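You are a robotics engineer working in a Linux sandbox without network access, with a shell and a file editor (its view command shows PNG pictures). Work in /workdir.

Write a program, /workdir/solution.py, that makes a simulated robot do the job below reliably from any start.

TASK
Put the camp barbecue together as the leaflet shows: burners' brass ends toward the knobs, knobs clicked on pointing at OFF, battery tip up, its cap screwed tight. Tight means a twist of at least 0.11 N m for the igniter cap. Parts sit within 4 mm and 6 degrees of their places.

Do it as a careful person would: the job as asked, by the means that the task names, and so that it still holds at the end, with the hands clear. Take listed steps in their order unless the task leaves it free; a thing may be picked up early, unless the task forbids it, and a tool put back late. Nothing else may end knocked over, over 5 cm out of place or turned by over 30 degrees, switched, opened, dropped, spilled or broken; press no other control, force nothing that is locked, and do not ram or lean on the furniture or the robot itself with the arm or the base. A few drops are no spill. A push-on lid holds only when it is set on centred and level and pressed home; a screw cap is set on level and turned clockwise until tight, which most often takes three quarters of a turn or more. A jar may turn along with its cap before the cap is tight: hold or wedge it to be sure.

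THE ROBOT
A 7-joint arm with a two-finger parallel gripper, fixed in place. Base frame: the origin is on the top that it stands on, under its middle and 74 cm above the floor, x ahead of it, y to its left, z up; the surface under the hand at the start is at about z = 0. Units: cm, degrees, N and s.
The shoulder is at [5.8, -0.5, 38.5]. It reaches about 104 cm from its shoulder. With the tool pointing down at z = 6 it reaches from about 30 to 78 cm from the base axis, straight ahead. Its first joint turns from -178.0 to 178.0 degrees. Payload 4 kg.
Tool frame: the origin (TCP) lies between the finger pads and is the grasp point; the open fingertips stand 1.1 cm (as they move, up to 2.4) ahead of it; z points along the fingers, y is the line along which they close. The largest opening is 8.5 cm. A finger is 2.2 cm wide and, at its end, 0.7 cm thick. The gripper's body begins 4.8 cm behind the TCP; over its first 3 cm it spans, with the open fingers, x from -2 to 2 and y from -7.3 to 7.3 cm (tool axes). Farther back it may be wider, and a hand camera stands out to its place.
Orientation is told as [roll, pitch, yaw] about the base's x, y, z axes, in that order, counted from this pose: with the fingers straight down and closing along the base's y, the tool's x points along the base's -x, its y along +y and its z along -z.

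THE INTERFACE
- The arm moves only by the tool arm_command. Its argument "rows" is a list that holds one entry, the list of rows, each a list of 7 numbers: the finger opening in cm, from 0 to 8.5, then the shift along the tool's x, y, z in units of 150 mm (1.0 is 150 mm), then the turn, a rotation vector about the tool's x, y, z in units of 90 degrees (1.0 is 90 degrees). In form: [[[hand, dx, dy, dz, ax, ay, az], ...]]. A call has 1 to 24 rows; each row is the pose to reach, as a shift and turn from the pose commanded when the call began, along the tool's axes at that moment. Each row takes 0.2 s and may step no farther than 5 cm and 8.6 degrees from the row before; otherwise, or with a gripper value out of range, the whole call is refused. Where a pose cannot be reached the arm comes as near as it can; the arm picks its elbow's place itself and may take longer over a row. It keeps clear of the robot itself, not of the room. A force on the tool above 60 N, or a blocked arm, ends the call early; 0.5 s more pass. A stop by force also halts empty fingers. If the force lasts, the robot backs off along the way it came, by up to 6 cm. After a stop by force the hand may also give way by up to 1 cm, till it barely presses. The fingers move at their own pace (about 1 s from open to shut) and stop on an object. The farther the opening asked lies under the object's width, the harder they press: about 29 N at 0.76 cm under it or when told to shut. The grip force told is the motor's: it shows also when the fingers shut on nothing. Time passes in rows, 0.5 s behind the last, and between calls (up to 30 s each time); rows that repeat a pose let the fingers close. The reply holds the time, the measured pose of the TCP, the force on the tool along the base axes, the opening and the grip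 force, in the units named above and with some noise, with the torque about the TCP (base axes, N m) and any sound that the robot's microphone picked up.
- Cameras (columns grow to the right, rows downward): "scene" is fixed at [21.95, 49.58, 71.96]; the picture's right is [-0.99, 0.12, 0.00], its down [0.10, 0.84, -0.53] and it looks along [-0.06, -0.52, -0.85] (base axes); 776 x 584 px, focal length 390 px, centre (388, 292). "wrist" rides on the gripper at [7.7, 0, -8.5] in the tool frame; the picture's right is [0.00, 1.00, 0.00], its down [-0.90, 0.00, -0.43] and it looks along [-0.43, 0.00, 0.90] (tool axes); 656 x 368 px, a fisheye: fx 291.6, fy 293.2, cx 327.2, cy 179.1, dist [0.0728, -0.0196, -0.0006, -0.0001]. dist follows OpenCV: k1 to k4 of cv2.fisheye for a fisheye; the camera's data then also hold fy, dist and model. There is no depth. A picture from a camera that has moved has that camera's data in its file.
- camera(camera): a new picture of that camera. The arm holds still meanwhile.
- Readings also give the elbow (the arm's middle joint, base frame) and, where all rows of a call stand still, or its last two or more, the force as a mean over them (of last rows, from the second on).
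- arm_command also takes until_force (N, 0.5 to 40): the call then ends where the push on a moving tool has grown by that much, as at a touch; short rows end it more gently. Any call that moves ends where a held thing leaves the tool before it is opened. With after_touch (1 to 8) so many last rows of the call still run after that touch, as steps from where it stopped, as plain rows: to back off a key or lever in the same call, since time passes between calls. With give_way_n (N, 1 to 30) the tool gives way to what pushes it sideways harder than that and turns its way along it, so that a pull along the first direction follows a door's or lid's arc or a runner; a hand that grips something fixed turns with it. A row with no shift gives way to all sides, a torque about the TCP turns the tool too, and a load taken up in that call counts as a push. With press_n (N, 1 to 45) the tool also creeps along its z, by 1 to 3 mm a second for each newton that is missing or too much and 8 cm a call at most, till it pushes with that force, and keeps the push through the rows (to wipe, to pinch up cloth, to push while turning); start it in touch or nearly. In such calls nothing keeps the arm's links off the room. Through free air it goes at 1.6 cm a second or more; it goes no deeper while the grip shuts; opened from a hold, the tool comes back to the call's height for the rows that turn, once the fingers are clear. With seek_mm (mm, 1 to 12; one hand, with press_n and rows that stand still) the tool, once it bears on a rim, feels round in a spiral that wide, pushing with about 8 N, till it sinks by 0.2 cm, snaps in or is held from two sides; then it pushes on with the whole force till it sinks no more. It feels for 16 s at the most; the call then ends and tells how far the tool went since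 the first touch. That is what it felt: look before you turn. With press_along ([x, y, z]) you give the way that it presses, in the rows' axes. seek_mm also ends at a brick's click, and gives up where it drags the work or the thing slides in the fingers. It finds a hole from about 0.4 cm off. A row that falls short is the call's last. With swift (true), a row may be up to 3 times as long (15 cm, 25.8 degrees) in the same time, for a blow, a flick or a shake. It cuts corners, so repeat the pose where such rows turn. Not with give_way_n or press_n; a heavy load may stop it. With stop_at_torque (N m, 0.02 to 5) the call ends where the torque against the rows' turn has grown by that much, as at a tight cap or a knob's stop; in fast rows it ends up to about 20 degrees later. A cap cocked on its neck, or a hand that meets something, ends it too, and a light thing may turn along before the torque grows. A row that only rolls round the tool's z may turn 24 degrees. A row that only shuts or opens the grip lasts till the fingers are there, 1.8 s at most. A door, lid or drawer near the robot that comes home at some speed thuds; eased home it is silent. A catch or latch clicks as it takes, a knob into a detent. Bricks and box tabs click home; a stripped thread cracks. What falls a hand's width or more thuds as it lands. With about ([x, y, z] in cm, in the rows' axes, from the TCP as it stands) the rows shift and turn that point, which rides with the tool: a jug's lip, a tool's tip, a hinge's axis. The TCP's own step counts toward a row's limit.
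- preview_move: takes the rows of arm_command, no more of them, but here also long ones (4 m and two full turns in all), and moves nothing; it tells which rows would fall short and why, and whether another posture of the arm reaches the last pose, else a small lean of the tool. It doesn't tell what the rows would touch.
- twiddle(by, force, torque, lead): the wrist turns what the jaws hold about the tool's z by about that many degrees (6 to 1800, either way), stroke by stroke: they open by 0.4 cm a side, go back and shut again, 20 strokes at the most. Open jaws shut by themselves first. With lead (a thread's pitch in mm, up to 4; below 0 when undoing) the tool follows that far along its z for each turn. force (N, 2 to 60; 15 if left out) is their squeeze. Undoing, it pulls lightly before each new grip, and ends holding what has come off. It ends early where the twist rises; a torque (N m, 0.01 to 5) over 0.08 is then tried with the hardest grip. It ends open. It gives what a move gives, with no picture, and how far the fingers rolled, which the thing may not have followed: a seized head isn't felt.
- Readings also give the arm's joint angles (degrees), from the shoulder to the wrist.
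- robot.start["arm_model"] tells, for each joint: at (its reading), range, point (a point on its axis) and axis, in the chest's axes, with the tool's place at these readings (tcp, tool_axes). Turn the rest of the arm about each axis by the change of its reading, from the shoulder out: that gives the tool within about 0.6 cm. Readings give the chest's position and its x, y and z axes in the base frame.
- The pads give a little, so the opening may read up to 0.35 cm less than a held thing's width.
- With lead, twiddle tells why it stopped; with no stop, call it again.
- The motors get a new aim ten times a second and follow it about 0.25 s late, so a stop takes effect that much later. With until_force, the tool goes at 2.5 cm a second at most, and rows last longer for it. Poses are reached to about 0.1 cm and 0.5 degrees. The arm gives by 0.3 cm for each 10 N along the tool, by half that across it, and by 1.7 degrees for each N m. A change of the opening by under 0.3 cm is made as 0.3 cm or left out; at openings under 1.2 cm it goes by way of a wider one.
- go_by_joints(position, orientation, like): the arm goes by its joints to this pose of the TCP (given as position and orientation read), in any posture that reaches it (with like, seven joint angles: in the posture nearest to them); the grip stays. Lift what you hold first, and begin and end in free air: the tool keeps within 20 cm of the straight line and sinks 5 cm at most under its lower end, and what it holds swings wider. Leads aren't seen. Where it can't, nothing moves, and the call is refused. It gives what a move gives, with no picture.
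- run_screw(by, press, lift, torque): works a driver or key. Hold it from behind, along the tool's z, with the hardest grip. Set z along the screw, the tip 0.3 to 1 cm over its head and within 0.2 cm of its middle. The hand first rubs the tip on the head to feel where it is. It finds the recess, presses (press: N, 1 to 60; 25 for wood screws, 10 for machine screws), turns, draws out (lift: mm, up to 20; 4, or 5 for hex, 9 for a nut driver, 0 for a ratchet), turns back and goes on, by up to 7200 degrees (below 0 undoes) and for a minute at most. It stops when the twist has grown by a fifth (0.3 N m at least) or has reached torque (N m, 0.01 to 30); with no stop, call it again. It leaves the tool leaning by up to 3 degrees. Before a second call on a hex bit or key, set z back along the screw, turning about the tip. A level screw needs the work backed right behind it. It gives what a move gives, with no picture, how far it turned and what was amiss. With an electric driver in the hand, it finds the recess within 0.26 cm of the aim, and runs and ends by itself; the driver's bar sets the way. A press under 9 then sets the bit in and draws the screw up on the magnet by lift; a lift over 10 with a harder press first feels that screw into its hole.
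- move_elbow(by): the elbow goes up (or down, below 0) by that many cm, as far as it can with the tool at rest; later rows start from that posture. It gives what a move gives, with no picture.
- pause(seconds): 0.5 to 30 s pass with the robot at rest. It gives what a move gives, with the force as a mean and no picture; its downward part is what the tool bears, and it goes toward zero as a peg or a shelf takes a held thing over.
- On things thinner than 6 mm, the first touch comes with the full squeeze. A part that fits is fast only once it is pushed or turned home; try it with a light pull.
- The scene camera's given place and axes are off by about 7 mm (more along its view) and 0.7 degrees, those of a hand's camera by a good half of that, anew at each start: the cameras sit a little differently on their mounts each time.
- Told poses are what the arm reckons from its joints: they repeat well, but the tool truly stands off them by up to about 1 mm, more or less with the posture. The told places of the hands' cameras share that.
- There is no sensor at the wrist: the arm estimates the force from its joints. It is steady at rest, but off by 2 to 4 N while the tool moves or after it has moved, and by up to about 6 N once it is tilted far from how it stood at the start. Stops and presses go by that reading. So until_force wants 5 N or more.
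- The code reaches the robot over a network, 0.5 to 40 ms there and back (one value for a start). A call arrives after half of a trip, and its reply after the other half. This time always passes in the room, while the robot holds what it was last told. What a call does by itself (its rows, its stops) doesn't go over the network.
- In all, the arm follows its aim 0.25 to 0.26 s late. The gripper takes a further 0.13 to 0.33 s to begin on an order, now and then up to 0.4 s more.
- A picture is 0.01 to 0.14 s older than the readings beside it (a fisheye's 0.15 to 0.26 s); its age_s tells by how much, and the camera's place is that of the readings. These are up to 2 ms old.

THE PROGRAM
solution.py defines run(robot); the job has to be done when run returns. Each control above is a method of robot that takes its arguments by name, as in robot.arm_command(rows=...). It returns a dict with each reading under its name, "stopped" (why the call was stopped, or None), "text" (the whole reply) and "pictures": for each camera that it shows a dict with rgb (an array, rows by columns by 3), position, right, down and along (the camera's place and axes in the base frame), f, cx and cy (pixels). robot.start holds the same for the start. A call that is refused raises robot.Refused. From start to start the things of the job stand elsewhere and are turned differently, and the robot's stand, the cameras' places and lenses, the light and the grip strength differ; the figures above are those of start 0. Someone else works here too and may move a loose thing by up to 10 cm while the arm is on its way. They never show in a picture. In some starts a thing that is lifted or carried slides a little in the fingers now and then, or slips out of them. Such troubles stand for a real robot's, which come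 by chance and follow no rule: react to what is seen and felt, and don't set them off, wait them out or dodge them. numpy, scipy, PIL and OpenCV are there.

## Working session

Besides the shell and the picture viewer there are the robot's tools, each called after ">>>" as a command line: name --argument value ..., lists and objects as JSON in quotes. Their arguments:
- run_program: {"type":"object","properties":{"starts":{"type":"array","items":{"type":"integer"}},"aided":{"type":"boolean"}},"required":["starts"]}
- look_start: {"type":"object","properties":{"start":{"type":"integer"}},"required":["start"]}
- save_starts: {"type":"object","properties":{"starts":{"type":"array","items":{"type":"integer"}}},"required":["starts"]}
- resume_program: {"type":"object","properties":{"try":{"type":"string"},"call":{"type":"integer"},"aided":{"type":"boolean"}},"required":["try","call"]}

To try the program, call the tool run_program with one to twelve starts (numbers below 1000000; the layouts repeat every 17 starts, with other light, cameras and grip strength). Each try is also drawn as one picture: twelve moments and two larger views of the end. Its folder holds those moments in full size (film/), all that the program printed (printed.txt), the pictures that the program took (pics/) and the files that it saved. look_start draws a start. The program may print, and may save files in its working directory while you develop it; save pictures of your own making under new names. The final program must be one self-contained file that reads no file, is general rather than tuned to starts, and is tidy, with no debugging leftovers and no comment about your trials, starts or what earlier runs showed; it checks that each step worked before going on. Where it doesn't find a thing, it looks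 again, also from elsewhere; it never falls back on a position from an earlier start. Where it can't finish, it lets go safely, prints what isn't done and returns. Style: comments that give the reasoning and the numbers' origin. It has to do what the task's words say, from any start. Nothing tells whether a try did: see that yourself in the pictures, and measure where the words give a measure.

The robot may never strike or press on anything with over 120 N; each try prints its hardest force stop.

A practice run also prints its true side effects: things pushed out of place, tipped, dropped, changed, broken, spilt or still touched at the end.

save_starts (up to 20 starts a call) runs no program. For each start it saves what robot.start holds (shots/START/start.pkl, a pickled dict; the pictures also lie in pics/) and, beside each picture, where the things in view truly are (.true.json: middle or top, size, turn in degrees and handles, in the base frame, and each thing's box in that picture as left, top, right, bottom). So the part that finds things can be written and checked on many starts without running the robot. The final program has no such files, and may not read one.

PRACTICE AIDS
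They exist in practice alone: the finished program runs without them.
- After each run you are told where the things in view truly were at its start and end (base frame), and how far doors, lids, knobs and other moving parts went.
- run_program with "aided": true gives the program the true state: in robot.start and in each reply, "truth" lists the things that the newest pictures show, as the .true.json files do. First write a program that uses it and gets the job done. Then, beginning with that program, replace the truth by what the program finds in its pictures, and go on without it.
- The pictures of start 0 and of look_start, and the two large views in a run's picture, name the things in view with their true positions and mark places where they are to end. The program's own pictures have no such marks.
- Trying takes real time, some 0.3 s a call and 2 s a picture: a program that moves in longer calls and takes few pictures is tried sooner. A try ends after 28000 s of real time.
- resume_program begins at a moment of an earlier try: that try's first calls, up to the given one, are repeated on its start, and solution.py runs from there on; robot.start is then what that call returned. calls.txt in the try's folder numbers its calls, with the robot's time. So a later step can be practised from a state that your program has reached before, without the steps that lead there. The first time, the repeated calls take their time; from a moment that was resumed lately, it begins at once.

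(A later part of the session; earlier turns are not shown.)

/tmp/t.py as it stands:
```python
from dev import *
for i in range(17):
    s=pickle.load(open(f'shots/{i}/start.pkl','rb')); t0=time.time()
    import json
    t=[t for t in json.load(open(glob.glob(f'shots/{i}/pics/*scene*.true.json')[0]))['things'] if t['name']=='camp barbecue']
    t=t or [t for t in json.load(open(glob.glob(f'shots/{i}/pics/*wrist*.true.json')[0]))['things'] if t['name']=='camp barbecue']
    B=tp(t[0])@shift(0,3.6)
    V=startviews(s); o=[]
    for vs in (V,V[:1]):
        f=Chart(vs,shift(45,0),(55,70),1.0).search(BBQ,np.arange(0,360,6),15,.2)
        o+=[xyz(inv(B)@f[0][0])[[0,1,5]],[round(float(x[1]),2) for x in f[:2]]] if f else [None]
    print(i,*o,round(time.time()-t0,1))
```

```bash
cd /workdir && ls && cat mk.sh && wc -l src/* && cat src/a_geom.py src/b_shapes.py
```

```text
base.py
c2.py
cam.py
dev.py
final.py
mk.sh
old
ov.py
pics
runs
shots
solution.py
src
start0
t.py
tmp
tune.py
vp.py
cd /workdir; cat src/a_geom.py src/b_shapes.py src/c_view.py src/d_kinds.py src/e_arm.py src/f_job.py > final.py
if [ "$1" = final ]; then cp final.py solution.py; else cat final.py src/z_debug.py > solution.py; fi
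python -c "import final" 
  170 src/a_geom.py
   61 src/b_shapes.py
  173 src/c_view.py
   97 src/d_kinds.py
  125 src/e_arm.py
  397 src/f_job.py
  101 src/m0.py
   23 src/x_survey.py
   60 src/z_debug.py
 1207 total
import collections
import dataclasses
import functools
import itertools

import cv2
import numpy as np
from scipy.spatial import ConvexHull
from scipy.spatial.transform import Rotation

# ----------------------------------------------------------------------------------------------
# Poses are 4 x 4 matrices; lengths are in cm and angles in degrees.
# ----------------------------------------------------------------------------------------------

inv = np.linalg.inv
SAME = np.eye(4)
DOWN = np.diag([-1.0, 1.0, -1.0, 1.0])  # the tool at roll, pitch and yaw 0


def shift(x=0.0, y=0.0, z=0.0):
    pose = np.eye(4)
    pose[:3, 3] = x, y, z
    return pose


def spin(x=0.0, y=0.0, z=0.0):
    """The turn by this rotation vector."""
    pose = np.eye(4)
    pose[:3, :3] = cv2.Rodrigues(np.radians(np.array([x, y, z], float)))[0]
    return pose


def nudge(six):
    return shift(*six[:3]) @ spin(*six[3:6])


def turn_of(pose):
    return Rotation.from_matrix(pose[:3, :3]).as_rotvec(degrees=True)


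def apply(pose, points):
    return np.asarray(points, float) @ pose[:3, :3].T + pose[:3, 3]


def at_height(pose, z):
    return shift(z=z - pose[2, 3]) @ pose


def heading(pose):
    """The yaw, read from the y axis: the closing line of the tool, the length of a part."""
    return np.degrees(np.arctan2(-pose[0, 1], pose[1, 1]))


def tilt(pose):
    return np.degrees(np.arccos(np.clip(pose[2, 2], -1, 1)))


def apart(a, b):
    """The level distance between two poses."""
    return np.linalg.norm(a[:2, 3] - b[:2, 3])


def wrap(angle):
    return (angle + 180) % 360 - 180


def unit(vectors):
    return vectors / (np.linalg.norm(vectors, axis=-1, keepdims=True) + 1e-9)


def sin(angle):
    return np.sin(np.radians(angle))


def cos(angle):
    return np.cos(np.radians(angle))


# ----------------------------------------------------------------------------------------------
# Shapes. One model of each thing serves to find it, to measure it and to keep clear of it.
# ----------------------------------------------------------------------------------------------

COLOURS = ["wood", "red", "white", "dark", "brass", "blue", "grey"]


class Prism:
    """A convex outline drawn out along one axis. A round one shows no creases on its side."""

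    def __init__(self, outline, axis, span, colour=None, rounded=False):
        outline = np.array(outline, float)
        outline = outline[ConvexHull(outline).vertices]
        sides = np.roll(outline, -1, axis=0) - outline
        normals = np.insert(unit(sides[:, ::-1] * [1, -1]), axis, 0, axis=1)
        low, high = (np.insert(outline, axis, end, axis=1) for end in span)
        along = np.eye(3)[axis]
        self.colour = colour
        self.normals = np.vstack([normals, -along, along])
        self.offsets = (np.vstack([low, high]) @ self.normals.T).max(axis=0)
        self.edges = []  # two ends, the normals of the two faces, whether it is rounded off
        for i, normal in enumerate(normals):
            j = (i + 1) % len(normals)
            self.edges += [(low[i], low[j], normal, -along, False),
                           (high[i], high[j], normal, along, False),
                           (low[j], high[j], normal, normals[j], rounded)]

    def distance(self, points):
        """Below zero inside; outside it is never more than the true distance."""
        return (points @ self.normals.T - self.offsets).max(axis=-1)

    def hides(self, eye, points, margin):
        """Whether the line of sight to each point passes within `margin` of the prism."""
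        room = self.offsets + margin - self.normals @ eye
        rate = (points - eye) @ self.normals.T
        share = room / np.where(np.abs(rate) < 1e-9, 1e-9, rate)
        enter = np.where(rate <= -1e-9, share, 0).max(axis=-1)
        leave = np.where(rate > -1e-9, share, 1).min(axis=-1)
        return enter < leave


def box(x, y, z, colour=None):
    return Prism(list(itertools.product(x, y)), 2, sorted(z), colour)


def rod(radius, z, colour=None, at=(0, 0), sides=24):
    angles = np.arange(sides) * 360 / sides
    return Prism(np.c_[cos(angles), sin(angles)] * radius + at, 2, z, colour, rounded=True)


def bar(half_profile, y, colour=None):
    """A prism along y; its profile, in x and z, is the same on both sides."""
    return Prism([(side * x, z) for x, z in half_profile for side in (1, -1)], 1, y, colour)


class Shape:
    """Prisms that make up a thing, with points about `spacing` apart along their edges."""

    def __init__(self, *prisms, spacing=0.5):
        self.prisms = prisms
        samples = []
        for prism in prisms:
            colour = COLOURS.index(prism.colour) if prism.colour else -1
            for a, b, left, right, rounded in prism.edges:
                count = int(np.ceil(np.linalg.norm(b - a) / spacing))
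                points = a + np.outer((np.arange(count) + 0.5) / count, b - a)
                for other in prisms:  # where prisms of one colour join, there is no edge
                    if other is not prism and other.colour == prism.colour:
                        for way in (2 * left - right, 2 * right - left):
                            points = points[other.distance(points + 0.01 * way) > 0]
                facts = [*unit(b - a), *left, *right, rounded, colour]
                samples.append(np.c_[points, np.tile(facts, (len(points), 1))])
        samples = np.vstack(samples)
        self.points, self.tangents, self.left, self.right = np.split(samples[:, :12], 4, axis=1)
        self.rounded, self.colours = samples[:, 12] > 0, samples[:, 13].astype(int)
        self.bounds = self.points.min(axis=0), self.points.max(axis=0)
        self.radius = np.linalg.norm(self.points[:, :2], axis=1).max()

    def distance(self, points):
        return np.min([prism.distance(points) for prism in self.prisms], axis=0)

    def hides(self, eye, points, margin):
        return np.any([prism.hides(eye, points, margin) for prism in self.prisms], axis=0)

    def edges_seen_from(self, eye):
        """The numbers of the edge points that show from there."""
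        left = np.sum((eye - self.points) * self.left, axis=1) > 0
        right = np.sum((eye - self.points) * self.right, axis=1) > 0
        facing = np.flatnonzero(np.where(self.rounded, left ^ right, left | right) & (self.colours >= 0))
        return facing[~self.hides(eye, self.points[facing], -0.02)]


TUBE_PROFILE = [(0.62, 0), (1.09, 0.5), (1.09, 1.08), (0.62, 1.58)]
TUBE = Shape(bar(TUBE_PROFILE, (-5.22, 7.3), "white"), bar(TUBE_PROFILE, (-7.3, -5.22), "brass"))
GUARD = Shape(*(Prism([(s * x, z) for x, z in sheet], 1, (-8.1, 8.1), "grey") for s in (1, -1)
                for sheet in ([(2.2, 0), (2.2, 0.9), (2.05, 0.9), (2.05, 0)],
                              [(2.2, 0.9), (0, 2.1), (0, 1.93), (2.2, 0.73)])))
GRIDDLE = Shape(box((-4.37, 4.37), (-8.77, 8.77), (0, 0.4), "dark"),
                *(box((s * 4.08, s * 4.37), (-8.77, 8.77), (0, 2.13), "dark") for s in (1, -1)),
                *(box((-4.37, 4.37), (s * 8.5, s * 8.77), (0, 1.15), "dark") for s in (1, -1)))
GRATE = Shape(*(box((x - 0.24, x + 0.24), (-8.79, 8.79), (0.05, 1.03), "dark")
                for x in np.linspace(-4.14, 4.14, 5)),
              *(box((-4.38, 4.38), (s * 8.22, s * 8.79), (0.05, 1.03), "dark") for s in (1, -1)))
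BATTERY = Shape(rod(0.69, (0, 3.3), "blue"), rod(0.69, (3.3, 4.76)), rod(0.69, (4.76, 4.78), "grey"))
CAP = Shape(rod(1.5, (0, 2.6), "dark"), rod(0.83, (2.6, 2.92), "red"))
KNOB = Shape(rod(1.69, (0, 1.13), "dark"), box((-0.56, 0.56), (-1.64, 1.64), (1.13, 2.67), "dark"),
             box((-0.2, 0.2), (0.28, 1.56), (2.67, 2.69), "white"), spacing=0.25)
STEMS = [(x, -13.05) for x in (-10.5, -4.0, 2.5)]
WELL = (10.3, -13.05)
BARBECUE = Shape(
    box((-14.15, 14.15), (-16.75, -9.6), (0, 9.65)), box((-14, 14), (-9.5, 9.5), (0, 2.5)),
    *(box((-14.15, 14.15), (s * 9.0, s * 9.6), (0, 10.4)) for s in (1, -1)),
    *(box((s * 13.6, s * 14.15), (-9.6, 9.6), (0, 10.4)) for s in (1, -1)),
    *(rod(0.28, (9.65, 10.9), at=at, sides=4) for at in STEMS),
    rod(1.05, (9.65, 10.3), at=WELL, sides=8),
    box((14, 16.3), (-13.8, -12.3), (4, 6.5)),
    *(box((s * 14, s * 16.85), (-4.9, 4.9), (8, 9)) for s in (1, -1)), spacing=1)
RIM = [(s * (0.09 + 0.2 * sin(a)), 10.23 + 0.2 * cos(a)) for s in (1, -1) for a in (10, 35, 60, 90)]
TOP = Shape(
    box((-14.15, 14.15), (-16.73, -9.5), (9.64, 9.65), "red"),
    *(Prism(np.add(RIM, (s * 9.29, 0)), 0, (-13.6, 13.6), "red", rounded=True) for s in (1, -1)),
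    *(Prism(np.add(RIM, (s * 13.87, 0)), 1, (-9.6, 9.6), "red", rounded=True) for s in (1, -1)),
    *(rod(0.9, (9.65, 9.8), "white", at) for at in STEMS),
    rod(1.05, (9.65, 10.3), "dark", WELL))
LEAFLET = Shape(Prism([(-9.65, 0), (3.3, 26.5), (3.4, 26.5), (-9.55, 0)], 0, (-21, 21), "white"),
                Prism([(-9.5, 0), (3.4, 26.4), (9.65, 0)], 0, (-20.9, 20.9)), spacing=1.5)
# The robot's own stand, in the base frame: foot, plate, first link and camera pole.
STAND = Shape(rod(12.5, (0, 4), sides=16), box((-10, 11.5), (-14, 21), (7.3, 10)),
              rod(5, (10, 45), at=(6, 0), sides=8), rod(4.5, (10, 70), at=(-6, 16), sides=8), spacing=1.5)
# Behind the hand, in the tool frame: the camera with its bracket, and the wrist.
WRIST = Shape(box((0, 10), (-2.5, 2.5), (-12, -7.5)), box((0, 9), (-4.5, 4.5), (-16.5, -12)),
              box((-5.5, 0), (-2.5, 2.5), (-11.5, -7.5)), rod(4.8, (-36, -14), sides=8), spacing=1.5)
WIDEST = 8.5


def fingertip(width):
    return 1.1 - 4.4 + np.sqrt(5.75 ** 2 - (width / 2 - 0.57) ** 2)


@functools.lru_cache(None)
def hand(width):
    inner, tip = width / 2, fingertip(width)
    swing = np.degrees(np.arccos((inner - 0.57) / 5.75)) - 56.7
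    y, z = 3.06 + 3.17 * cos(swing), -8.35 + 3.17 * sin(swing)
    finger = [(inner, tip), (inner + 0.7, tip), (inner + 1.15, tip - 1.2),
              (inner + 1.15, tip - 4), (inner, tip - 4)]
    links = [(inner + 0.1, tip - 3.9), (inner + 1.2, tip - 3.9), (inner + 3.2, tip - 4.7),
             (y + 0.7, z), (y + 0.3, z - 0.8), (0.7, -8.5)]
    return Shape(*(Prism([(s * a, b) for a, b in outline], 0, (-half, half))
                   for s in (1, -1) for outline, half in ((finger, 1.1), (links, 2.0))),
                 box((-2.0, 2.0), (-3.8, 3.8), (-8, -6.3)), rod(3.8, (-14, -7.5), sides=8), spacing=1)
```

```bash
cd /workdir && cat src/c_view.py src/d_kinds.py
```

```text
# ----------------------------------------------------------------------------------------------
# Seeing.
# ----------------------------------------------------------------------------------------------

MOUNT = shift(7.7, 0, -8.5) @ spin(y=-25.5) @ spin(z=90)  # the hand camera as told, in the tool frame


def ramp(value, low, high):
    return np.clip((value - low) / (high - low), 0, 1)


def sample(image, pixels):
    pixels = pixels.astype(np.float32)
    return cv2.remap(image, pixels[..., 0], pixels[..., 1], cv2.INTER_LINEAR)


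class View:
    """A picture, the camera's pose, and how much each pixel looks like each of the COLOURS."""

    def __init__(self, picture, pose, blinds=()):
        self.picture, self.pose, self.blinds = picture, pose, list(blinds)
        self.rgb = cv2.GaussianBlur(picture["rgb"].astype(np.float32), (0, 0), 0.6)
        shade = np.log(self.rgb + 8)
        # Colours are judged against the table top, which takes out the light and the colour cast.
        red, green, blue = np.moveaxis(shade, -1, 0)
        table = (np.abs(red - green - 0.28) < 0.17) & (np.abs(green - blue - 0.55) < 0.35) & (green > 4.2)
        table = np.median(shade[table], axis=0) if table.mean() > 0.01 else (5.3, 5.1, 4.75)
        red, green, blue = np.moveaxis(shade - np.float32(table), -1, 0)
        redder, yellower = red - green, green - blue
        is_red, is_brass = ramp(redder, 0.15, 0.4), ramp(yellower - redder, 0.12, 0.35)
        is_grey = np.maximum(ramp(-redder - yellower, 0.15, 0.4), ramp(-green, 0.8, 1.15)) * (1 - is_red)
        self.colours = [(1 - is_grey) * (1 - is_red) * (1 - is_brass) * ramp(redder, -0.18, -0.1),
                        is_red, is_grey * ramp(green, -0.45, -0.1), is_grey * ramp(-green, 0.1, 0.4),
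                        is_brass, ramp(-yellower, 0.38, 0.54), is_grey]

    def project(self, points):
        picture = self.picture
        x, y, z = np.moveaxis(apply(inv(self.pose), points), -1, 0)
        if picture.get("model") == "fisheye":
            radius = np.hypot(x, y) + 1e-9
            angle = np.arctan2(radius, z)
            scale = angle * np.polyval([*picture["dist"][::-1], 1], np.minimum(angle, 1.3) ** 2) / radius
        else:
            scale = 1 / np.maximum(z, 1e-3)
        return np.stack([x * scale * picture["f"] + picture["cx"],
                         y * scale * picture.get("fy", picture["f"]) + picture["cy"]], axis=-1)

    def framed(self, pixels):
        """Whether pixels lie in the picture and clear of a fisheye's black corners."""
        size = np.array(self.rgb.shape[1::-1])
        inside = np.all((pixels > 3) & (pixels < size - 4), axis=-1)
        return inside & (np.linalg.norm(pixels - size / 2, axis=-1) < size[0] / 2 - 8)

    def shows(self, points):
        seen = self.framed(self.project(points))
        for shape, pose in self.blinds:
            seen &= ~shape.hides(apply(inv(pose), self.pose[:3, 3]), apply(inv(pose), points), 0.2)
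        return seen

    def unblinded(self):
        """Like `shows`, but as a mask over the picture: coarser, and quicker for many points."""
        mask = np.float32(self.framed(np.moveaxis(np.indices(self.rgb.shape[:2])[::-1], 0, -1)))
        for shape, pose in self.blinds:
            for prism in shape.prisms:
                pixels = self.project(apply(pose, np.vstack([np.linspace(*edge[:2], 4) for edge in prism.edges])))
                cv2.fillConvexPoly(mask, cv2.convexHull(np.int32(pixels)), 0)
        return cv2.erode(mask, np.ones((5, 5), np.uint8))

    def match(self, shape, pose, reach):
        """Looks across the shape's edges, `reach` pixels each way, for the edges in the picture.

        Gives the points, their outward normals in the picture, the matches and their worth."""
        seen = shape.edges_seen_from(apply(inv(pose), self.pose[:3, 3]))
        seen = seen[self.shows(apply(pose, shape.points[seen]))]
        points = shape.points[seen]
        if not len(seen):
            return points, np.zeros((0, 2)), np.zeros((0, 2)), np.zeros(0)
        pixels, along, outward = (self.project(apply(pose, points + 0.02 * way)) for way in (
            0, shape.tangents[seen], shape.left[seen] + shape.right[seen]))
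        normals = unit((along - pixels)[:, ::-1] * [1, -1])
        normals *= np.where(np.sum(normals * (outward - pixels), axis=1) < 0, -1, 1)[:, None]
        steps = np.arange(-reach - 2, reach + 2.1, 0.5)
        across = pixels[:, None] + steps[:, None] * normals[:, None]
        rgb = sample(self.rgb, across)
        slope = np.linalg.norm(rgb[:, 2:] - rgb[:, :-2], axis=-1)[:, 2:-2]
        own = np.array([sample(colour, across) for colour in self.colours])[
            shape.colours[seen], np.arange(len(seen))]
        # An edge counts most where the shape's own colour ends at it.
        fitting = 0.15 + 0.85 * np.clip(own[:, :-8] - own[:, 8:], 0, 1)
        before, here, after = slope[:, :-2], slope[:, 1:-1], slope[:, 2:]
        worth = (here >= before) * (here > after) * fitting * self.framed(across[:, 4:-4])
        worth *= ramp(here / (rgb[:, 4:-4].mean(axis=-1) + 20), 0.03, 0.15)
        best = np.arange(len(seen)), np.argmax(worth * np.exp(-(steps[4:-4] / reach) ** 2), axis=1)
        peak = (after - before)[best] / (4 * here - 2 * before - 2 * after + 1e-6)[best]
        offset = steps[4:-4][best[1]] + 0.5 * np.clip(peak, -0.5, 0.5)
        return points, normals, pixels + offset[:, None] * normals, worth[best]


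def fit(shape, views, place, spread, reaches=(8, 5, 3, 2)):
    """The numbers that make `place(numbers, view)` put the shape's edges on those in the views.

    `spread` tells how far from zero each number is likely to be. Also gives the share of the
    edges that was met."""
    numbers = np.zeros(len(spread))
    for reach in reaches:
        matches = [view.match(shape, place(numbers, view), reach) for view in views]
        worth = np.concatenate([match[3] for match in matches])

        def misses(trial):
            return np.concatenate([
                np.sum((view.project(apply(place(trial, view), points)) - found) * normals, axis=1)
                for view, (points, normals, found, _) in zip(views, matches)])

        miss = misses(numbers)
        slopes = np.transpose([misses(numbers + 0.01 * way) - miss for way in np.eye(len(spread))]) / 0.01
        step, stiffness = np.zeros(len(spread)), 1 / np.square(spread)
        for scale in np.geomspace(reach, reach / 4, 6):
            weighted = slopes.T * 0.2 * worth / (1 + ((miss + slopes @ step) / scale) ** 2) ** 2
            step = -np.linalg.solve(weighted @ slopes + np.diag(stiffness),
                                    weighted @ miss + stiffness * numbers)
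        numbers = numbers + step
    return numbers, np.sum(worth * (np.abs(misses(numbers)) < 1.2)) / max(len(worth), 20)


def patch(colour, z, xs, ys):
    return colour, z, np.array(list(itertools.product(xs, ys)), float)


def ring(colour, z, radius):
    return colour, z, radius * np.c_[cos(np.arange(12) * 30), sin(np.arange(12) * 30)]


class Chart:
    """What several views show on level planes over a rectangle, which is centred on `frame`."""

    def __init__(self, views, frame, half_size, cell):
        self.views, self.frame, self.cell, self.layers = views, frame, cell, {}
        self.grid = np.stack(np.meshgrid(*(np.arange(-half, half, cell) for half in half_size), [0.0]),
                             axis=-1)[:, :, 0]

    def layer(self, z):
        if z not in self.layers:
            points = apply(self.frame @ shift(z=z), self.grid)
            weights, sums = 0.02, 0.02 * 0.2  # what no view shows looks a little like anything
            for view in self.views:
                pixels = view.project(points)
                nearness = (60 / np.linalg.norm(points - view.pose[:3, 3], axis=-1)) ** 4
                weight = np.float32(nearness) * sample(view.unblinded, pixels)
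                sums = sums + weight * np.array([sample(colour, pixels) for colour in view.colours])
                weights = weights + weight
            self.layers[z] = dict(zip(COLOURS, sums / weights))
        return self.layers[z]

    def search(self, probes, yaws, spacing, least):
        """Poses, best first and `spacing` apart, at which all probes meet their colours."""
        rows, columns = self.grid.shape[:2]
        scores = np.ones((len(yaws), rows, columns), np.float32)
        for colour, z, points in probes:
            rim = int(np.linalg.norm(points, axis=1).max() / self.cell) + 2
            layer = np.pad(self.layer(z)[colour], rim, constant_values=0.2)
            for score, yaw in zip(scores, yaws):
                cells = np.rint(points @ spin(z=yaw)[:2, :2].T / self.cell).astype(int) + rim
                score *= sum(layer[y:y + rows, x:x + columns] for x, y in cells) / len(cells)
        best, found = scores.max(axis=0) ** (1 / len(probes)), []
        while best.max() > least and len(found) < 8:
            y, x = np.unravel_index(best.argmax(), best.shape)
            yaw = yaws[scores[:, y, x].argmax()]
            found.append((self.frame @ shift(*self.grid[y, x]) @ spin(z=yaw), best[y, x]))
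            best[np.linalg.norm(self.grid - self.grid[y, x], axis=-1) < spacing] = 0
        return found


# ----------------------------------------------------------------------------------------------
# The parts: how each is recognised, how it may be held, and where it belongs.
# ----------------------------------------------------------------------------------------------

Grasp = collections.namedtuple("Grasp", "cost pose width opening release")
Thing = collections.namedtuple("Thing", "shape pose")
ROUND = range(0, 360, 30)


def grasps(tip, width, opening, release, yaws=(90, -90), pitches=(0,), spots=((0, 0),), cost=0.0):
    """Tool poses in a part's frame. `tip` is the height of the fingers' lowest corner; a pitch
    turns the tool about the closing line, which leaves the part as it lies."""
    return [Grasp(cost + abs(pitch) / 100 + abs(y) / 20 + (yaw < 0) / 100,
                  shift(x, y, tip + cos(pitch) + 1.1 * abs(sin(pitch))) @ spin(z=yaw) @ spin(y=pitch)
                  @ DOWN @ shift(z=1 - fingertip(width)), width, opening, release)
            for yaw in yaws for pitch in pitches for x, y in spots]


def wood_round(x, y):
    return [patch("wood", 0.8, [s * x], np.linspace(1 - y, y - 1, 8)) for s in (1, -1)] + [
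        patch("wood", 0.8, np.linspace(1.3 - x, x - 1.3, 4), (-y, y))]


@dataclasses.dataclass(eq=False)
class Kind:
    name: str
    shape: Shape
    probes: list
    least: float  # the lowest score of the probes that is believed
    grasps: list
    turns: tuple = (0,)  # the yaws that leave it looking the same
    drop: float = 0.0  # how far over its seat the fingers may be stopped; the walls then guide it


BURNERS = Kind(
    "burner", TUBE,
    [patch("white", 1.2, (-0.6, 0.6), np.linspace(-4.5, 6.8, 10)),
     patch("brass", 1.2, (-0.5, 0.5), (-6.8, -5.9)), *wood_round(1.8, 8)], 0.78,
    grasps(0.25, 2.2, 3.5, 3.0, pitches=(0, 15, -15, 30, -30), spots=[(0, 0), (0, 2), (0, -2)]))
GUARDS = Kind(
    "flame guard", GUARD,
    [*(patch("grey", 1.2, (s * 0.6, s * 1.7), np.linspace(-7.6, 7.6, 9)) for s in (1, -1)),
     *wood_round(2.9, 8.9)], 0.84,
    grasps(0.15, 4.4, 5.6, 5.2, pitches=(0, 15, -15, 30, -30), spots=[(0, 0), (0, 2), (0, -2)]),
    turns=(0, 180))
GRIDDLES = Kind(
    "griddle", GRIDDLE,
    [patch("dark", 0.8, np.linspace(-3.8, 3.8, 7), np.linspace(-8.2, 8.2, 9)), *wood_round(5.4, 9.6)], 0.85,
    grasps(0.45, 0.3, 1.9, 1.0, pitches=(0, 8, -8, 16, -16), spots=[(4.22, 0), (-4.22, 0)]),
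    turns=(0, 180), drop=1.1)
GRATES = Kind(
    "grate", GRATE,
    [patch("dark", 0.8, np.linspace(-4.14, 4.14, 5), np.linspace(-8.4, 8.4, 9)),
     patch("wood", 0.5, np.linspace(-3.1, 3.1, 4), np.linspace(-7, 7, 8)), *wood_round(5.2, 9.6)], 0.78,
    grasps(0.12, 4.64, 5.3, 5.3, pitches=(0, 8, -8, 16, -16)), turns=(0, 180))
BATTERIES = Kind(
    "battery", BATTERY,
    [ring("blue", 0.8, 0.2), ring("blue", 2.4, 0.2), ring("grey", 4.8, 0.3), ring("wood", 2.5, 2)], 0.55,
    grasps(2.7, 1.36, 3.0, 2.4, yaws=ROUND, pitches=(0, 15, 30, 45, 55)), turns=ROUND, drop=1.1)
CAPS = Kind(
    "igniter cap", CAP, [ring("red", 2.7, 0.4), ring("dark", 2.7, 1.2), ring("wood", 1.2, 2.5)], 0.55,
    grasps(0.9, 2.96, 4.4, 4.4, yaws=ROUND), turns=ROUND)
KNOBS = Kind(
    "knob", KNOB,
    [ring("dark", 0.8, 1.3), patch("white", 2.7, [0], (0.6, 0.9, 1.2)), ring("wood", 1.2, 2.5)], 0.75,
    grasps(1.25, 1.2, 2.6, 2.2, pitches=(0, 12, -12))
    + grasps(0.2, 3.38, 4.6, 4.2, yaws=ROUND, pitches=(0, 12), cost=0.4))

# The leaflet's steps, with each part's seat in the barbecue's frame.
STEPS = ([(BURNERS, shift(x, 0, 4.4)) for x in (-9, 0, 9)]
         + [(GUARDS, shift(x, 0, 6.6)) for x in (-9, 0, 9)]
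         + [(GRIDDLES, shift(-9.05, 0, 9.2)), (GRATES, shift(0, 0, 9.2)), (GRATES, shift(9.05, 0, 9.2))]
         + [(BATTERIES, shift(*WELL, 6.8)), (CAPS, shift(*WELL, 10.3))]
         + [(KNOBS, shift(*at, 9.8)) for at in STEMS])

BARBECUE_PROBES = [
    patch("red", 9.7, np.linspace(-12.5, 12.5, 11), (-15.5, -13, -10.7)),
    patch("dark", 9.7, np.linspace(-8, 8, 5), np.linspace(-5, 5, 4)),
    ("red", 10.4, np.array([(x, y) for x in (-13.8, 13.8) for y in np.linspace(-9, 9, 7)]
                           + [(x, 9.3) for x in np.linspace(-12, 12, 9)]))]
LEAFLET_PROBES = [
    patch("white", 0.7, np.linspace(-20, 20, 21), [-9.3]), patch("wood", 0, np.linspace(-20, 20, 21), [-10.4]),
    patch("white", 9, (-20.3, 20.3), [-5.2]), patch("white", 17, (-20.3, 20.3), [-1.3])]


def gap(a, b):
    """The distance between two things, counted up to 3 cm."""
    least = 3.0
    for one, other in ((a, b), (b, a)):
        points = apply(inv(other.pose) @ one.pose, one.shape.points)
        low, high = other.shape.bounds
        points = points[np.all((points > low - least) & (points < high + least), axis=1)]
        if len(points):
            least = min(least, other.shape.distance(points).min())
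    return least
```

```bash
cd /workdir && cat src/e_arm.py src/z_debug.py t.py dev.py
```

```text
# ----------------------------------------------------------------------------------------------
# The arm.
# ----------------------------------------------------------------------------------------------

class Setback(Exception):
    """A step did not go as planned: the program looks afresh and tries again."""


class Arm:
    """Moves the tool to poses in the base frame; `aim` is the pose that was last commanded."""

    def __init__(self, robot):
        self.robot = robot
        model, chest = robot.start["arm_model"], robot.start["chest position"]
        self.home_joints = np.array(model["at"])
        self.limits = np.array(model["range"])[:, 1]
        self.pivots, self.axes = np.add(model["point"], chest), unit(np.array(model["axis"]))
        self.home = shift(*np.add(model["tcp"], chest))
        self.home[:3, :3] = Rotation.from_matrix(np.transpose(model["tool_axes"])).as_matrix()
        self.sounds = ""
        self.note(robot.start)
        self.aim, self.opening = self.pose, WIDEST

    def note(self, reply):
        self.reply, self.width = reply, reply["width"]
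        self.sounds += str(reply.get("heard", ""))
        turn = Rotation.from_euler("xyz", reply["orientation"], degrees=True)
        self.pose = shift(*reply["position"]) @ spin(*turn.as_rotvec(degrees=True)) @ DOWN
        return reply["stopped"]

    def forward(self, joints):
        """The tool's pose at these joint angles, and each joint's pivot and axis."""
        pose, pivots, axes = SAME, [], []
        for pivot, axis, angle in zip(self.pivots, self.axes, joints - self.home_joints):
            pivots.append(apply(pose, pivot))
            axes.append(pose[:3, :3] @ axis)
            pose = pose @ shift(*pivot) @ spin(*axis * angle) @ shift(*-pivot)
        return pose @ self.home, np.array(pivots), np.array(axes)

    def outward(self, pose):
        """The level direction from the first joint to a pose."""
        return unit((pose[:3, 3] - self.pivots[0]) * [1, 1, 0])

    def joints_for(self, pose):
        """Joint angles for a pose with the elbow up, or None where it is out of easy reach."""
        wrist = pose @ shift(z=-np.linalg.norm(self.home[:3, 3] - self.pivots[5]))
        # Upper arm and forearm are 42 and 31.5 cm long: neither quite stretched nor quite folded.
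        if not 28 < np.linalg.norm(wrist[:3, 3] - self.pivots[1]) < 72.5:
            return None
        x, y, _ = self.outward(wrist)
        bearing = np.degrees(np.arctan2(y, x))
        joints = np.array([bearing, 35, 0, 85, 0, 60, wrap(heading(pose) - bearing + 180)])
        for _ in range(40):
            tool, pivots, axes = self.forward(joints)
            error = np.r_[pose[:3, 3] - tool[:3, 3], 20 * np.radians(turn_of(pose @ inv(tool)))]
            if np.linalg.norm(error) < 0.05:
                joints = wrap(joints)
                return joints if np.all(np.abs(joints) < self.limits - 6) else None
            slopes = np.vstack([np.cross(axes, tool[:3, 3] - pivots).T, 20 * axes.T])
            slopes[:, 2] = 0  # the upper arm stays untwisted
            step = np.degrees(slopes.T @ np.linalg.solve(slopes @ slopes.T + np.eye(6), error))
            joints += step * min(1, 20 / np.abs(step).max())
        return None

    def leaned(self, pose, angle):
        """The pose with its fingers swung away from the robot, which lengthens the reach."""
        turn = spin(*np.cross(self.outward(pose), [0, 0, angle]))
        return shift(*pose[:3, 3]) @ turn @ shift(*-pose[:3, 3]) @ pose

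    def follow(self, poses, step=4.0, hold=0, **options):
        """Goes through the poses, `step` cm a row. Tells whether a touch that was asked for came."""
        path = [self.aim]
        for pose in poses:
            start, leg = path[-1], inv(path[-1]) @ pose
            leg = np.r_[leg[:3, 3], turn_of(leg)]
            count = np.ceil(max(np.linalg.norm(leg[:3]) / step, np.linalg.norm(leg[3:]) / 8, 0.5))
            path += [start @ nudge(leg * (i + 1) / count) for i in range(int(count))]
        path = path[1:] + path[-1:] * hold
        for first in range(0, len(path), 20):  # 20 rows stay under half a turn
            legs = inv(self.aim) @ np.array(path[first:first + 20])
            rows = [[self.opening, *(leg[:3, 3] / 15).tolist(), *(turn_of(leg) / 90).tolist()]
                    for leg in legs]
            stopped = self.note(self.robot.arm_command(rows=[rows], **options))
            self.aim = self.aim @ legs[-1]
            missed = np.linalg.norm(self.aim[:3, 3] - self.pose[:3, 3]) > 2
            if stopped or missed or "press_n" in options:
                self.aim = self.pose
                if options and "left the tool" not in (stopped or ""):
                    return True
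                raise Setback(stopped or "the arm fell short of its aim")
        return False

    def rest(self):
        self.note(self.robot.pause(seconds=0.5))

    def settle(self, pose):
        """Goes to a pose in free air and takes out the arm's sag under its load."""
        self.follow([pose], step=1.5)
        self.rest()
        error = pose @ inv(self.pose)
        if np.linalg.norm(pose[:3, 3] - self.pose[:3, 3]) > 0.07:
            self.follow([error @ self.aim])
            self.rest()

    def grip(self, opening):
        if opening != self.opening:
            self.opening = float(opening)
            self.note(self.robot.arm_command(rows=[[[self.opening, 0, 0, 0, 0, 0, 0]]]))

    def raise_elbow(self):
        """Turning the wrist makes the elbow wander sideways; the plans count on it being up."""
        if abs(self.reply["joint angles"][2]) > 30:
            self.note(self.robot.move_elbow(by=30))

    def sweep(self, goal):
        """Poses on the way to a goal as the joints would take it, so that none meets its stop."""
        first, last = self.joints_for(self.aim), self.joints_for(goal)
        if last is None:
            raise Setback("a place is out of reach")
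        if first is None:
            first = np.array(self.reply["joint angles"])
        count = int(max(np.abs(last - first).max() / 7, apart(self.aim, goal) / 3.5)) + 1
        return [self.forward(first + (last - first) * i / count)[0] for i in range(1, count)]




# ---- debugging appendix ----
import pickle, time, traceback, sys
np.set_printoptions(precision=2, suppress=True, linewidth=200)
LOG = open('log.txt', 'w')
def log(*a): print(*a, file=LOG, flush=True)
def xyz(P): return np.r_[P[:3, 3], turn_of(P)]
class Spy:
    def __init__(s, r): s.r = r; s.start = r.start; s.Refused = r.Refused; s.n = 0; s.last = None; s.truth = None
    def __getattr__(s, k):
        f = getattr(s.r, k)
        def g(**kw):
            o = f(**kw); s.n += 1; s.last = o
            if k == 'camera': s.truth = o.get('truth')
            if k in ('twiddle',) or o.get('heard') or (o.get('stopped') and 'push' not in o['stopped'][:40]) or 'press_n' in kw:
                log('      ', s.n, k, {a: b for a, b in kw.items() if a not in ('rows', 'press_along')}, o.get('position'), o.get('width'), o.get('heard', ''), (o.get('stopped') or '')[:150], o.get('fingers rolled', ''))
            return o
        return g
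_look, _fit = Job.look, fit
def fit(shape, views, place, spread, *a):
    n, q = _fit(shape, views, place, spread, *a)
    who = sys._getframe(1).f_code.co_name
    if who != 'recognise' or len(views) == 1: log('     fit', who, n, round(float(q), 2))
    return n, q
def look(s, *b):
    v = _look(s, *b); tag = sys._getframe(1).f_code.co_name
    if tag == 'look_from': tag = sys._getframe(2).f_code.co_name
    s.k = getattr(s, 'k', 0) + 1
    p = dict(v.picture); p['rgb'] = cv2.imencode('.jpg', p['rgb'][:, :, ::-1], [cv2.IMWRITE_JPEG_QUALITY, 97, cv2.IMWRITE_JPEG_SAMPLING_FACTOR, cv2.IMWRITE_JPEG_SAMPLING_FACTOR_444])[1]
    pickle.dump(dict(pic=p, T=s.arm.pose, w=s.arm.width, truth=s.robot.truth, M=s.mount, B=s.barbecue, held=s.held and (s.held.kind.name, s.held.pose), step=len(s.fitted)), open(f'v{s.k:03d}_{tag}.pkl', 'wb'))
    if s.robot.truth and s.held or tag == 'check_seat' and s.robot.truth:
        t = min((t for t in s.robot.truth if 'barb' not in t['name']), key=lambda t: np.linalg.norm(t['centre'] - (s.arm.pose @ s.held.pose)[:3, 3] if s.held else t['centre'] - (s.barbecue @ STEPS[len(s.fitted)][1])[:3, 3] - [0, 0, 1]))
        P = shift(*t['centre'][:2], t['foot_top_z'][0]) @ spin(z=t['yaw'])
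        log('     truth', f'v{s.k}', t['name'], (s.arm.pose[:3, :3].T @ (P[:3, 3] - (s.arm.pose @ s.held.pose)[:3, 3])) if s.held else xyz(inv(s.barbecue @ STEPS[len(s.fitted)][1]) @ P)[[0, 1, 2, 5]], 'tilt', t['tilt'])
    return v
Job.look = look
def traced(name, after=None):
    f = getattr(Job, name)
    def g(s, *a, **k):
        t0 = time.process_time()
        try: r = f(s, *a, **k)
        except Setback as e:
            if not hasattr(e, 'told'): e.told = 1; log('!! SETBACK', name, s.robot.n, e, s.arm.pose[:3, 3], s.arm.width)
            raise
        if after: log(f'  {name} #{s.robot.n} t{s.arm.reply["t"]:.0f} cpu{time.process_time() - t0:.1f}', *after(s, a, r))
        return r
    setattr(Job, name, g)
def rel(s, P): return xyz(inv(s.barbecue) @ P)[[0, 1, 5]].round(1)
def gr(g): return f'w{g.width} at{g.pose[:2, 3].round(1)} yaw{heading(g.pose):.0f} tilt{180 - tilt(g.pose):.0f}'
traced('measure_barbecue', lambda s, a, r: (xyz(s.barbecue), xyz(inv(MOUNT) @ s.mount)))
traced('survey', lambda s, a, r: [f'{p.kind.name[:5]}{rel(s, p.pose)}' for p in s.loose] + [rel(s, t.pose) for t in s.fixed[1:]])
traced('plan', lambda s, a, r: [r and (r[0].kind.name, rel(s, r[0].pose), gr(r[1]), xyz(r[2]).round(1))])
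traced('descend', lambda s, a, r: [round(r, 2), s.arm.reply['wrist_force']])
traced('take', lambda s, a, r: [s.arm.width, s.arm.reply['grip_force']])
traced('drag', lambda s, a, r: [s.arm.pose[:3, 3]])
traced('withdraw', lambda s, a, r: [])
traced('install', lambda s, a, r: ['=====', len(s.fitted)])
_run = run
def run(robot): _run(Spy(robot))
from final import *
import pickle,glob,json,time
np.set_printoptions(precision=2,suppress=True,linewidth=170)
K={'burner tube':BURNERS,'flame guard':GUARDS,'griddle plate':GRIDDLES,'grill grate':GRATES,'igniter battery':BATTERIES,'igniter cap':CAPS,'gas knob':KNOBS}
class R: pass
for i in range(17):
    r=R(); r.start=pickle.load(open(f'shots/{i}/start.pkl','rb')); j=Job(r)
    T=list({(t['name'],tuple(t['centre'])):t for f in glob.glob(f'shots/{i}/pics/*.true.json') for t in json.load(open(f))['things']}.values())
    tp=lambda t:shift(*t['centre'][:2])@spin(z=t['yaw'])
    for t in T:
        if t['name']=='camp barbecue': j.barbecue=tp(t)@shift(0,3.55)
        if t['name']=='leaflet': j.fixed.append(Thing(LEAFLET,tp(t)))
        if t['name'] in K: j.loose.append(Part(K[t['name']],tp(t)))
    o=[];t0=time.time()
    for kind,seat in STEPS:
        ps=sorted((p for p in j.loose if p.kind is kind),key=lambda p:apart(p.pose,j.barbecue)); pl=j.plan(ps,seat)
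        if pl:
            p,g,place=pl; room=j.room(p.pose@g.pose,g.opening,but=p); j.loose.remove(p)
            o.append(f'{kind.name[:3]}'+(f'p{180-tilt(g.pose):.0f}' if tilt(g.pose)<179 else '')+(f'r{tilt(place):.0f}' if tilt(place)>1 else '')+('B' if g.width==3.38 else '')+(f'({room:.1f})' if room<.8 else ''))
        else:
            o.append(kind.name[:3].upper()+'-'*len(ps)); 
            if ps: j.loose.remove(ps[0])
        j.fitted.append(Part(kind,seat))
    print(i,*o,round(time.time()-t0))
import sys,pickle,glob,time
exec(''.join(open(f'/workdir/src/{n}.py').read() for n in ('a_geom','b_shapes','c_view')))
from cam import save,gam
np.set_printoptions(precision=2,suppress=True,linewidth=170)
def lv(f,mount=MOUNT):
    d=pickle.load(open(f,'rb')); T=d.get('T')
    if T is None: T=np.eye(4); T[:3,:3]=d['R']; T[:3,3]=d['p']
    w=d.get('w',8.5)
    v=View(d['pic'],T@mount,[(hand(round(w,1)),T)]); v.T=T; v.w=w; v.truth=d.get('truth'); return v
def tp(t): return shift(*t['centre'][:2])@spin(z=t['yaw'])
def xyz(P): return np.r_[P[:3,3],turn_of(P)]
def draw(v,items,box=None,k=3,g=.8,reach=2):
    M=[(P,)+v.match(sh,P,reach) for sh,P in items]
    pts=np.vstack([v.project(apply(m[0],m[1])) for m in M]); W=np.concatenate([m[4] for m in M])
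    if box is None:
        lo=np.clip(pts.min(0)-12,0,None).astype(int); hi=np.minimum(pts.max(0)+12,[656,368]).astype(int)
    else: lo,hi=np.array(box[:2]),np.array(box[2:])
    im=cv2.resize(gam(v.picture['rgb'][lo[1]:hi[1],lo[0]:hi[0]],g),None,fx=k,fy=k,interpolation=cv2.INTER_CUBIC)
    for p,w in zip(pts,W):
        q=(p-lo+.5)*k-.5; cv2.circle(im,(int(round(q[0])),int(round(q[1]))),1,(0,255,0) if w>.4 else (0,200,255) if w>.08 else (255,0,255),-1)
    return im
def startviews(s):
    out=[]
    for n,p in s['pictures'].items():
        C=np.eye(4); C[:3]=np.c_[p['right'],p['down'],p['along'],p['position']]
        out.append(View(p,C,[(hand(8.5),C@inv(MOUNT))] if n=='wrist' else []))
    return out
L=np.linspace
BBQ=[patch("red",9.8,L(-12.5,12.5,11),(-15.5,-13,-10.7)),patch("dark",9.8,L(-8,8,5),L(-5,5,4)),
     ("red",10.4,np.array([(x,y) for x in (-13.7,13.7) for y in L(-9,9,7)]+[(x,9.2) for x in L(-12,12,9)])),]
def beside(x,y):
    return [patch("wood",.8,(s*x,),L(-y+1,y-1,8)) for s in (1,-1)]+[patch("wood",.8,L(1.3-x,x-1.3,4),(-y,y))]
PR={'burner tube':(TUBE,[patch("white",1.2,(-.6,.6),L(-4.5,6.8,10)),patch("brass",1.2,(-.5,.5),(-6.8,-5.9)),*beside(1.8,8)],np.arange(0,360,4),2.5),
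'flame guard':(GUARD,[*(patch("grey",1.2,(s*.6,s*1.7),L(-7.6,7.6,9)) for s in (1,-1)),*beside(2.9,8.9)],np.arange(0,180,4),4),
'griddle plate':(GRIDDLE,[patch("dark",.8,L(-3.8,3.8,7),L(-8.2,8.2,9)),*beside(5.4,9.6)],np.arange(0,180,4),8),
'grill grate':(GRATE,[patch("dark",.8,L(-4.1,4.1,5),L(-8.4,8.4,9)),patch("wood",.5,L(-3.07,3.07,4),L(-7,7,8)),*beside(5.2,9.6)],np.arange(0,180,3),8),
'igniter battery':(BATTERY,[ring("blue",.8,.2),ring("blue",2.4,.2),ring("grey",4.8,.3),ring("wood",2.5,2)],[0],2),
'igniter cap':(CAP,[ring("red",2.7,.4),ring("dark",2.7,1.2),ring("wood",1.2,2.5)],[0],3),
'gas knob':(KNOB,[ring("dark",.8,1.3),patch("white",2.7,(0,),(.6,.9,1.2)),ring("wood",1.2,2.5)],np.arange(0,360,15),3),
'leaflet':(LEAFLET,[patch("white",.7,L(-20,20,21),(-9.3,)),patch("wood",0,L(-20,20,21),(-10.4,)),patch("white",9,(-20.3,20.3),(-5.5,)),patch("white",17,(-20.3,20.3),(-1.8,))],np.arange(-40,40,2),20)}
def agree(sh,P,V):
    best=sorted(V,key=lambda v:np.linalg.norm(v.pose[:3,3]-P[:3,3])-1000*v.shows(apply(P,sh.points[::7])).mean().round(1))[:2]
    n,q=fit(sh,best,lambda n,v:P@shift(n[0],n[1])@spin(z=n[2]),[.5,.5,5],(5,3,2))
    return P@shift(n[0],n[1])@spin(z=n[2]),q
def calib(V,B0):
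    B0=Chart(V[:4],B0,(26,26),.5).search(BBQ,np.arange(-16,17,2),15,.2)[0][0]
    place=lambda n,v: v.pose@inv(nudge(n[3:]))@inv(v.pose)@B0@shift(n[0],n[1])@spin(z=n[2])
    n,q=fit(TOP,V,place,[2,2,3,1,1,1,2,2,2],(16,12,8,5,3,2,2))
    return B0@shift(n[0],n[1])@spin(z=n[2]),MOUNT@nudge(n[3:]),q
def truths(V):
    return list({(t['name'],tuple(t['centre'])):t for v in V for t in v.truth}.values())
```

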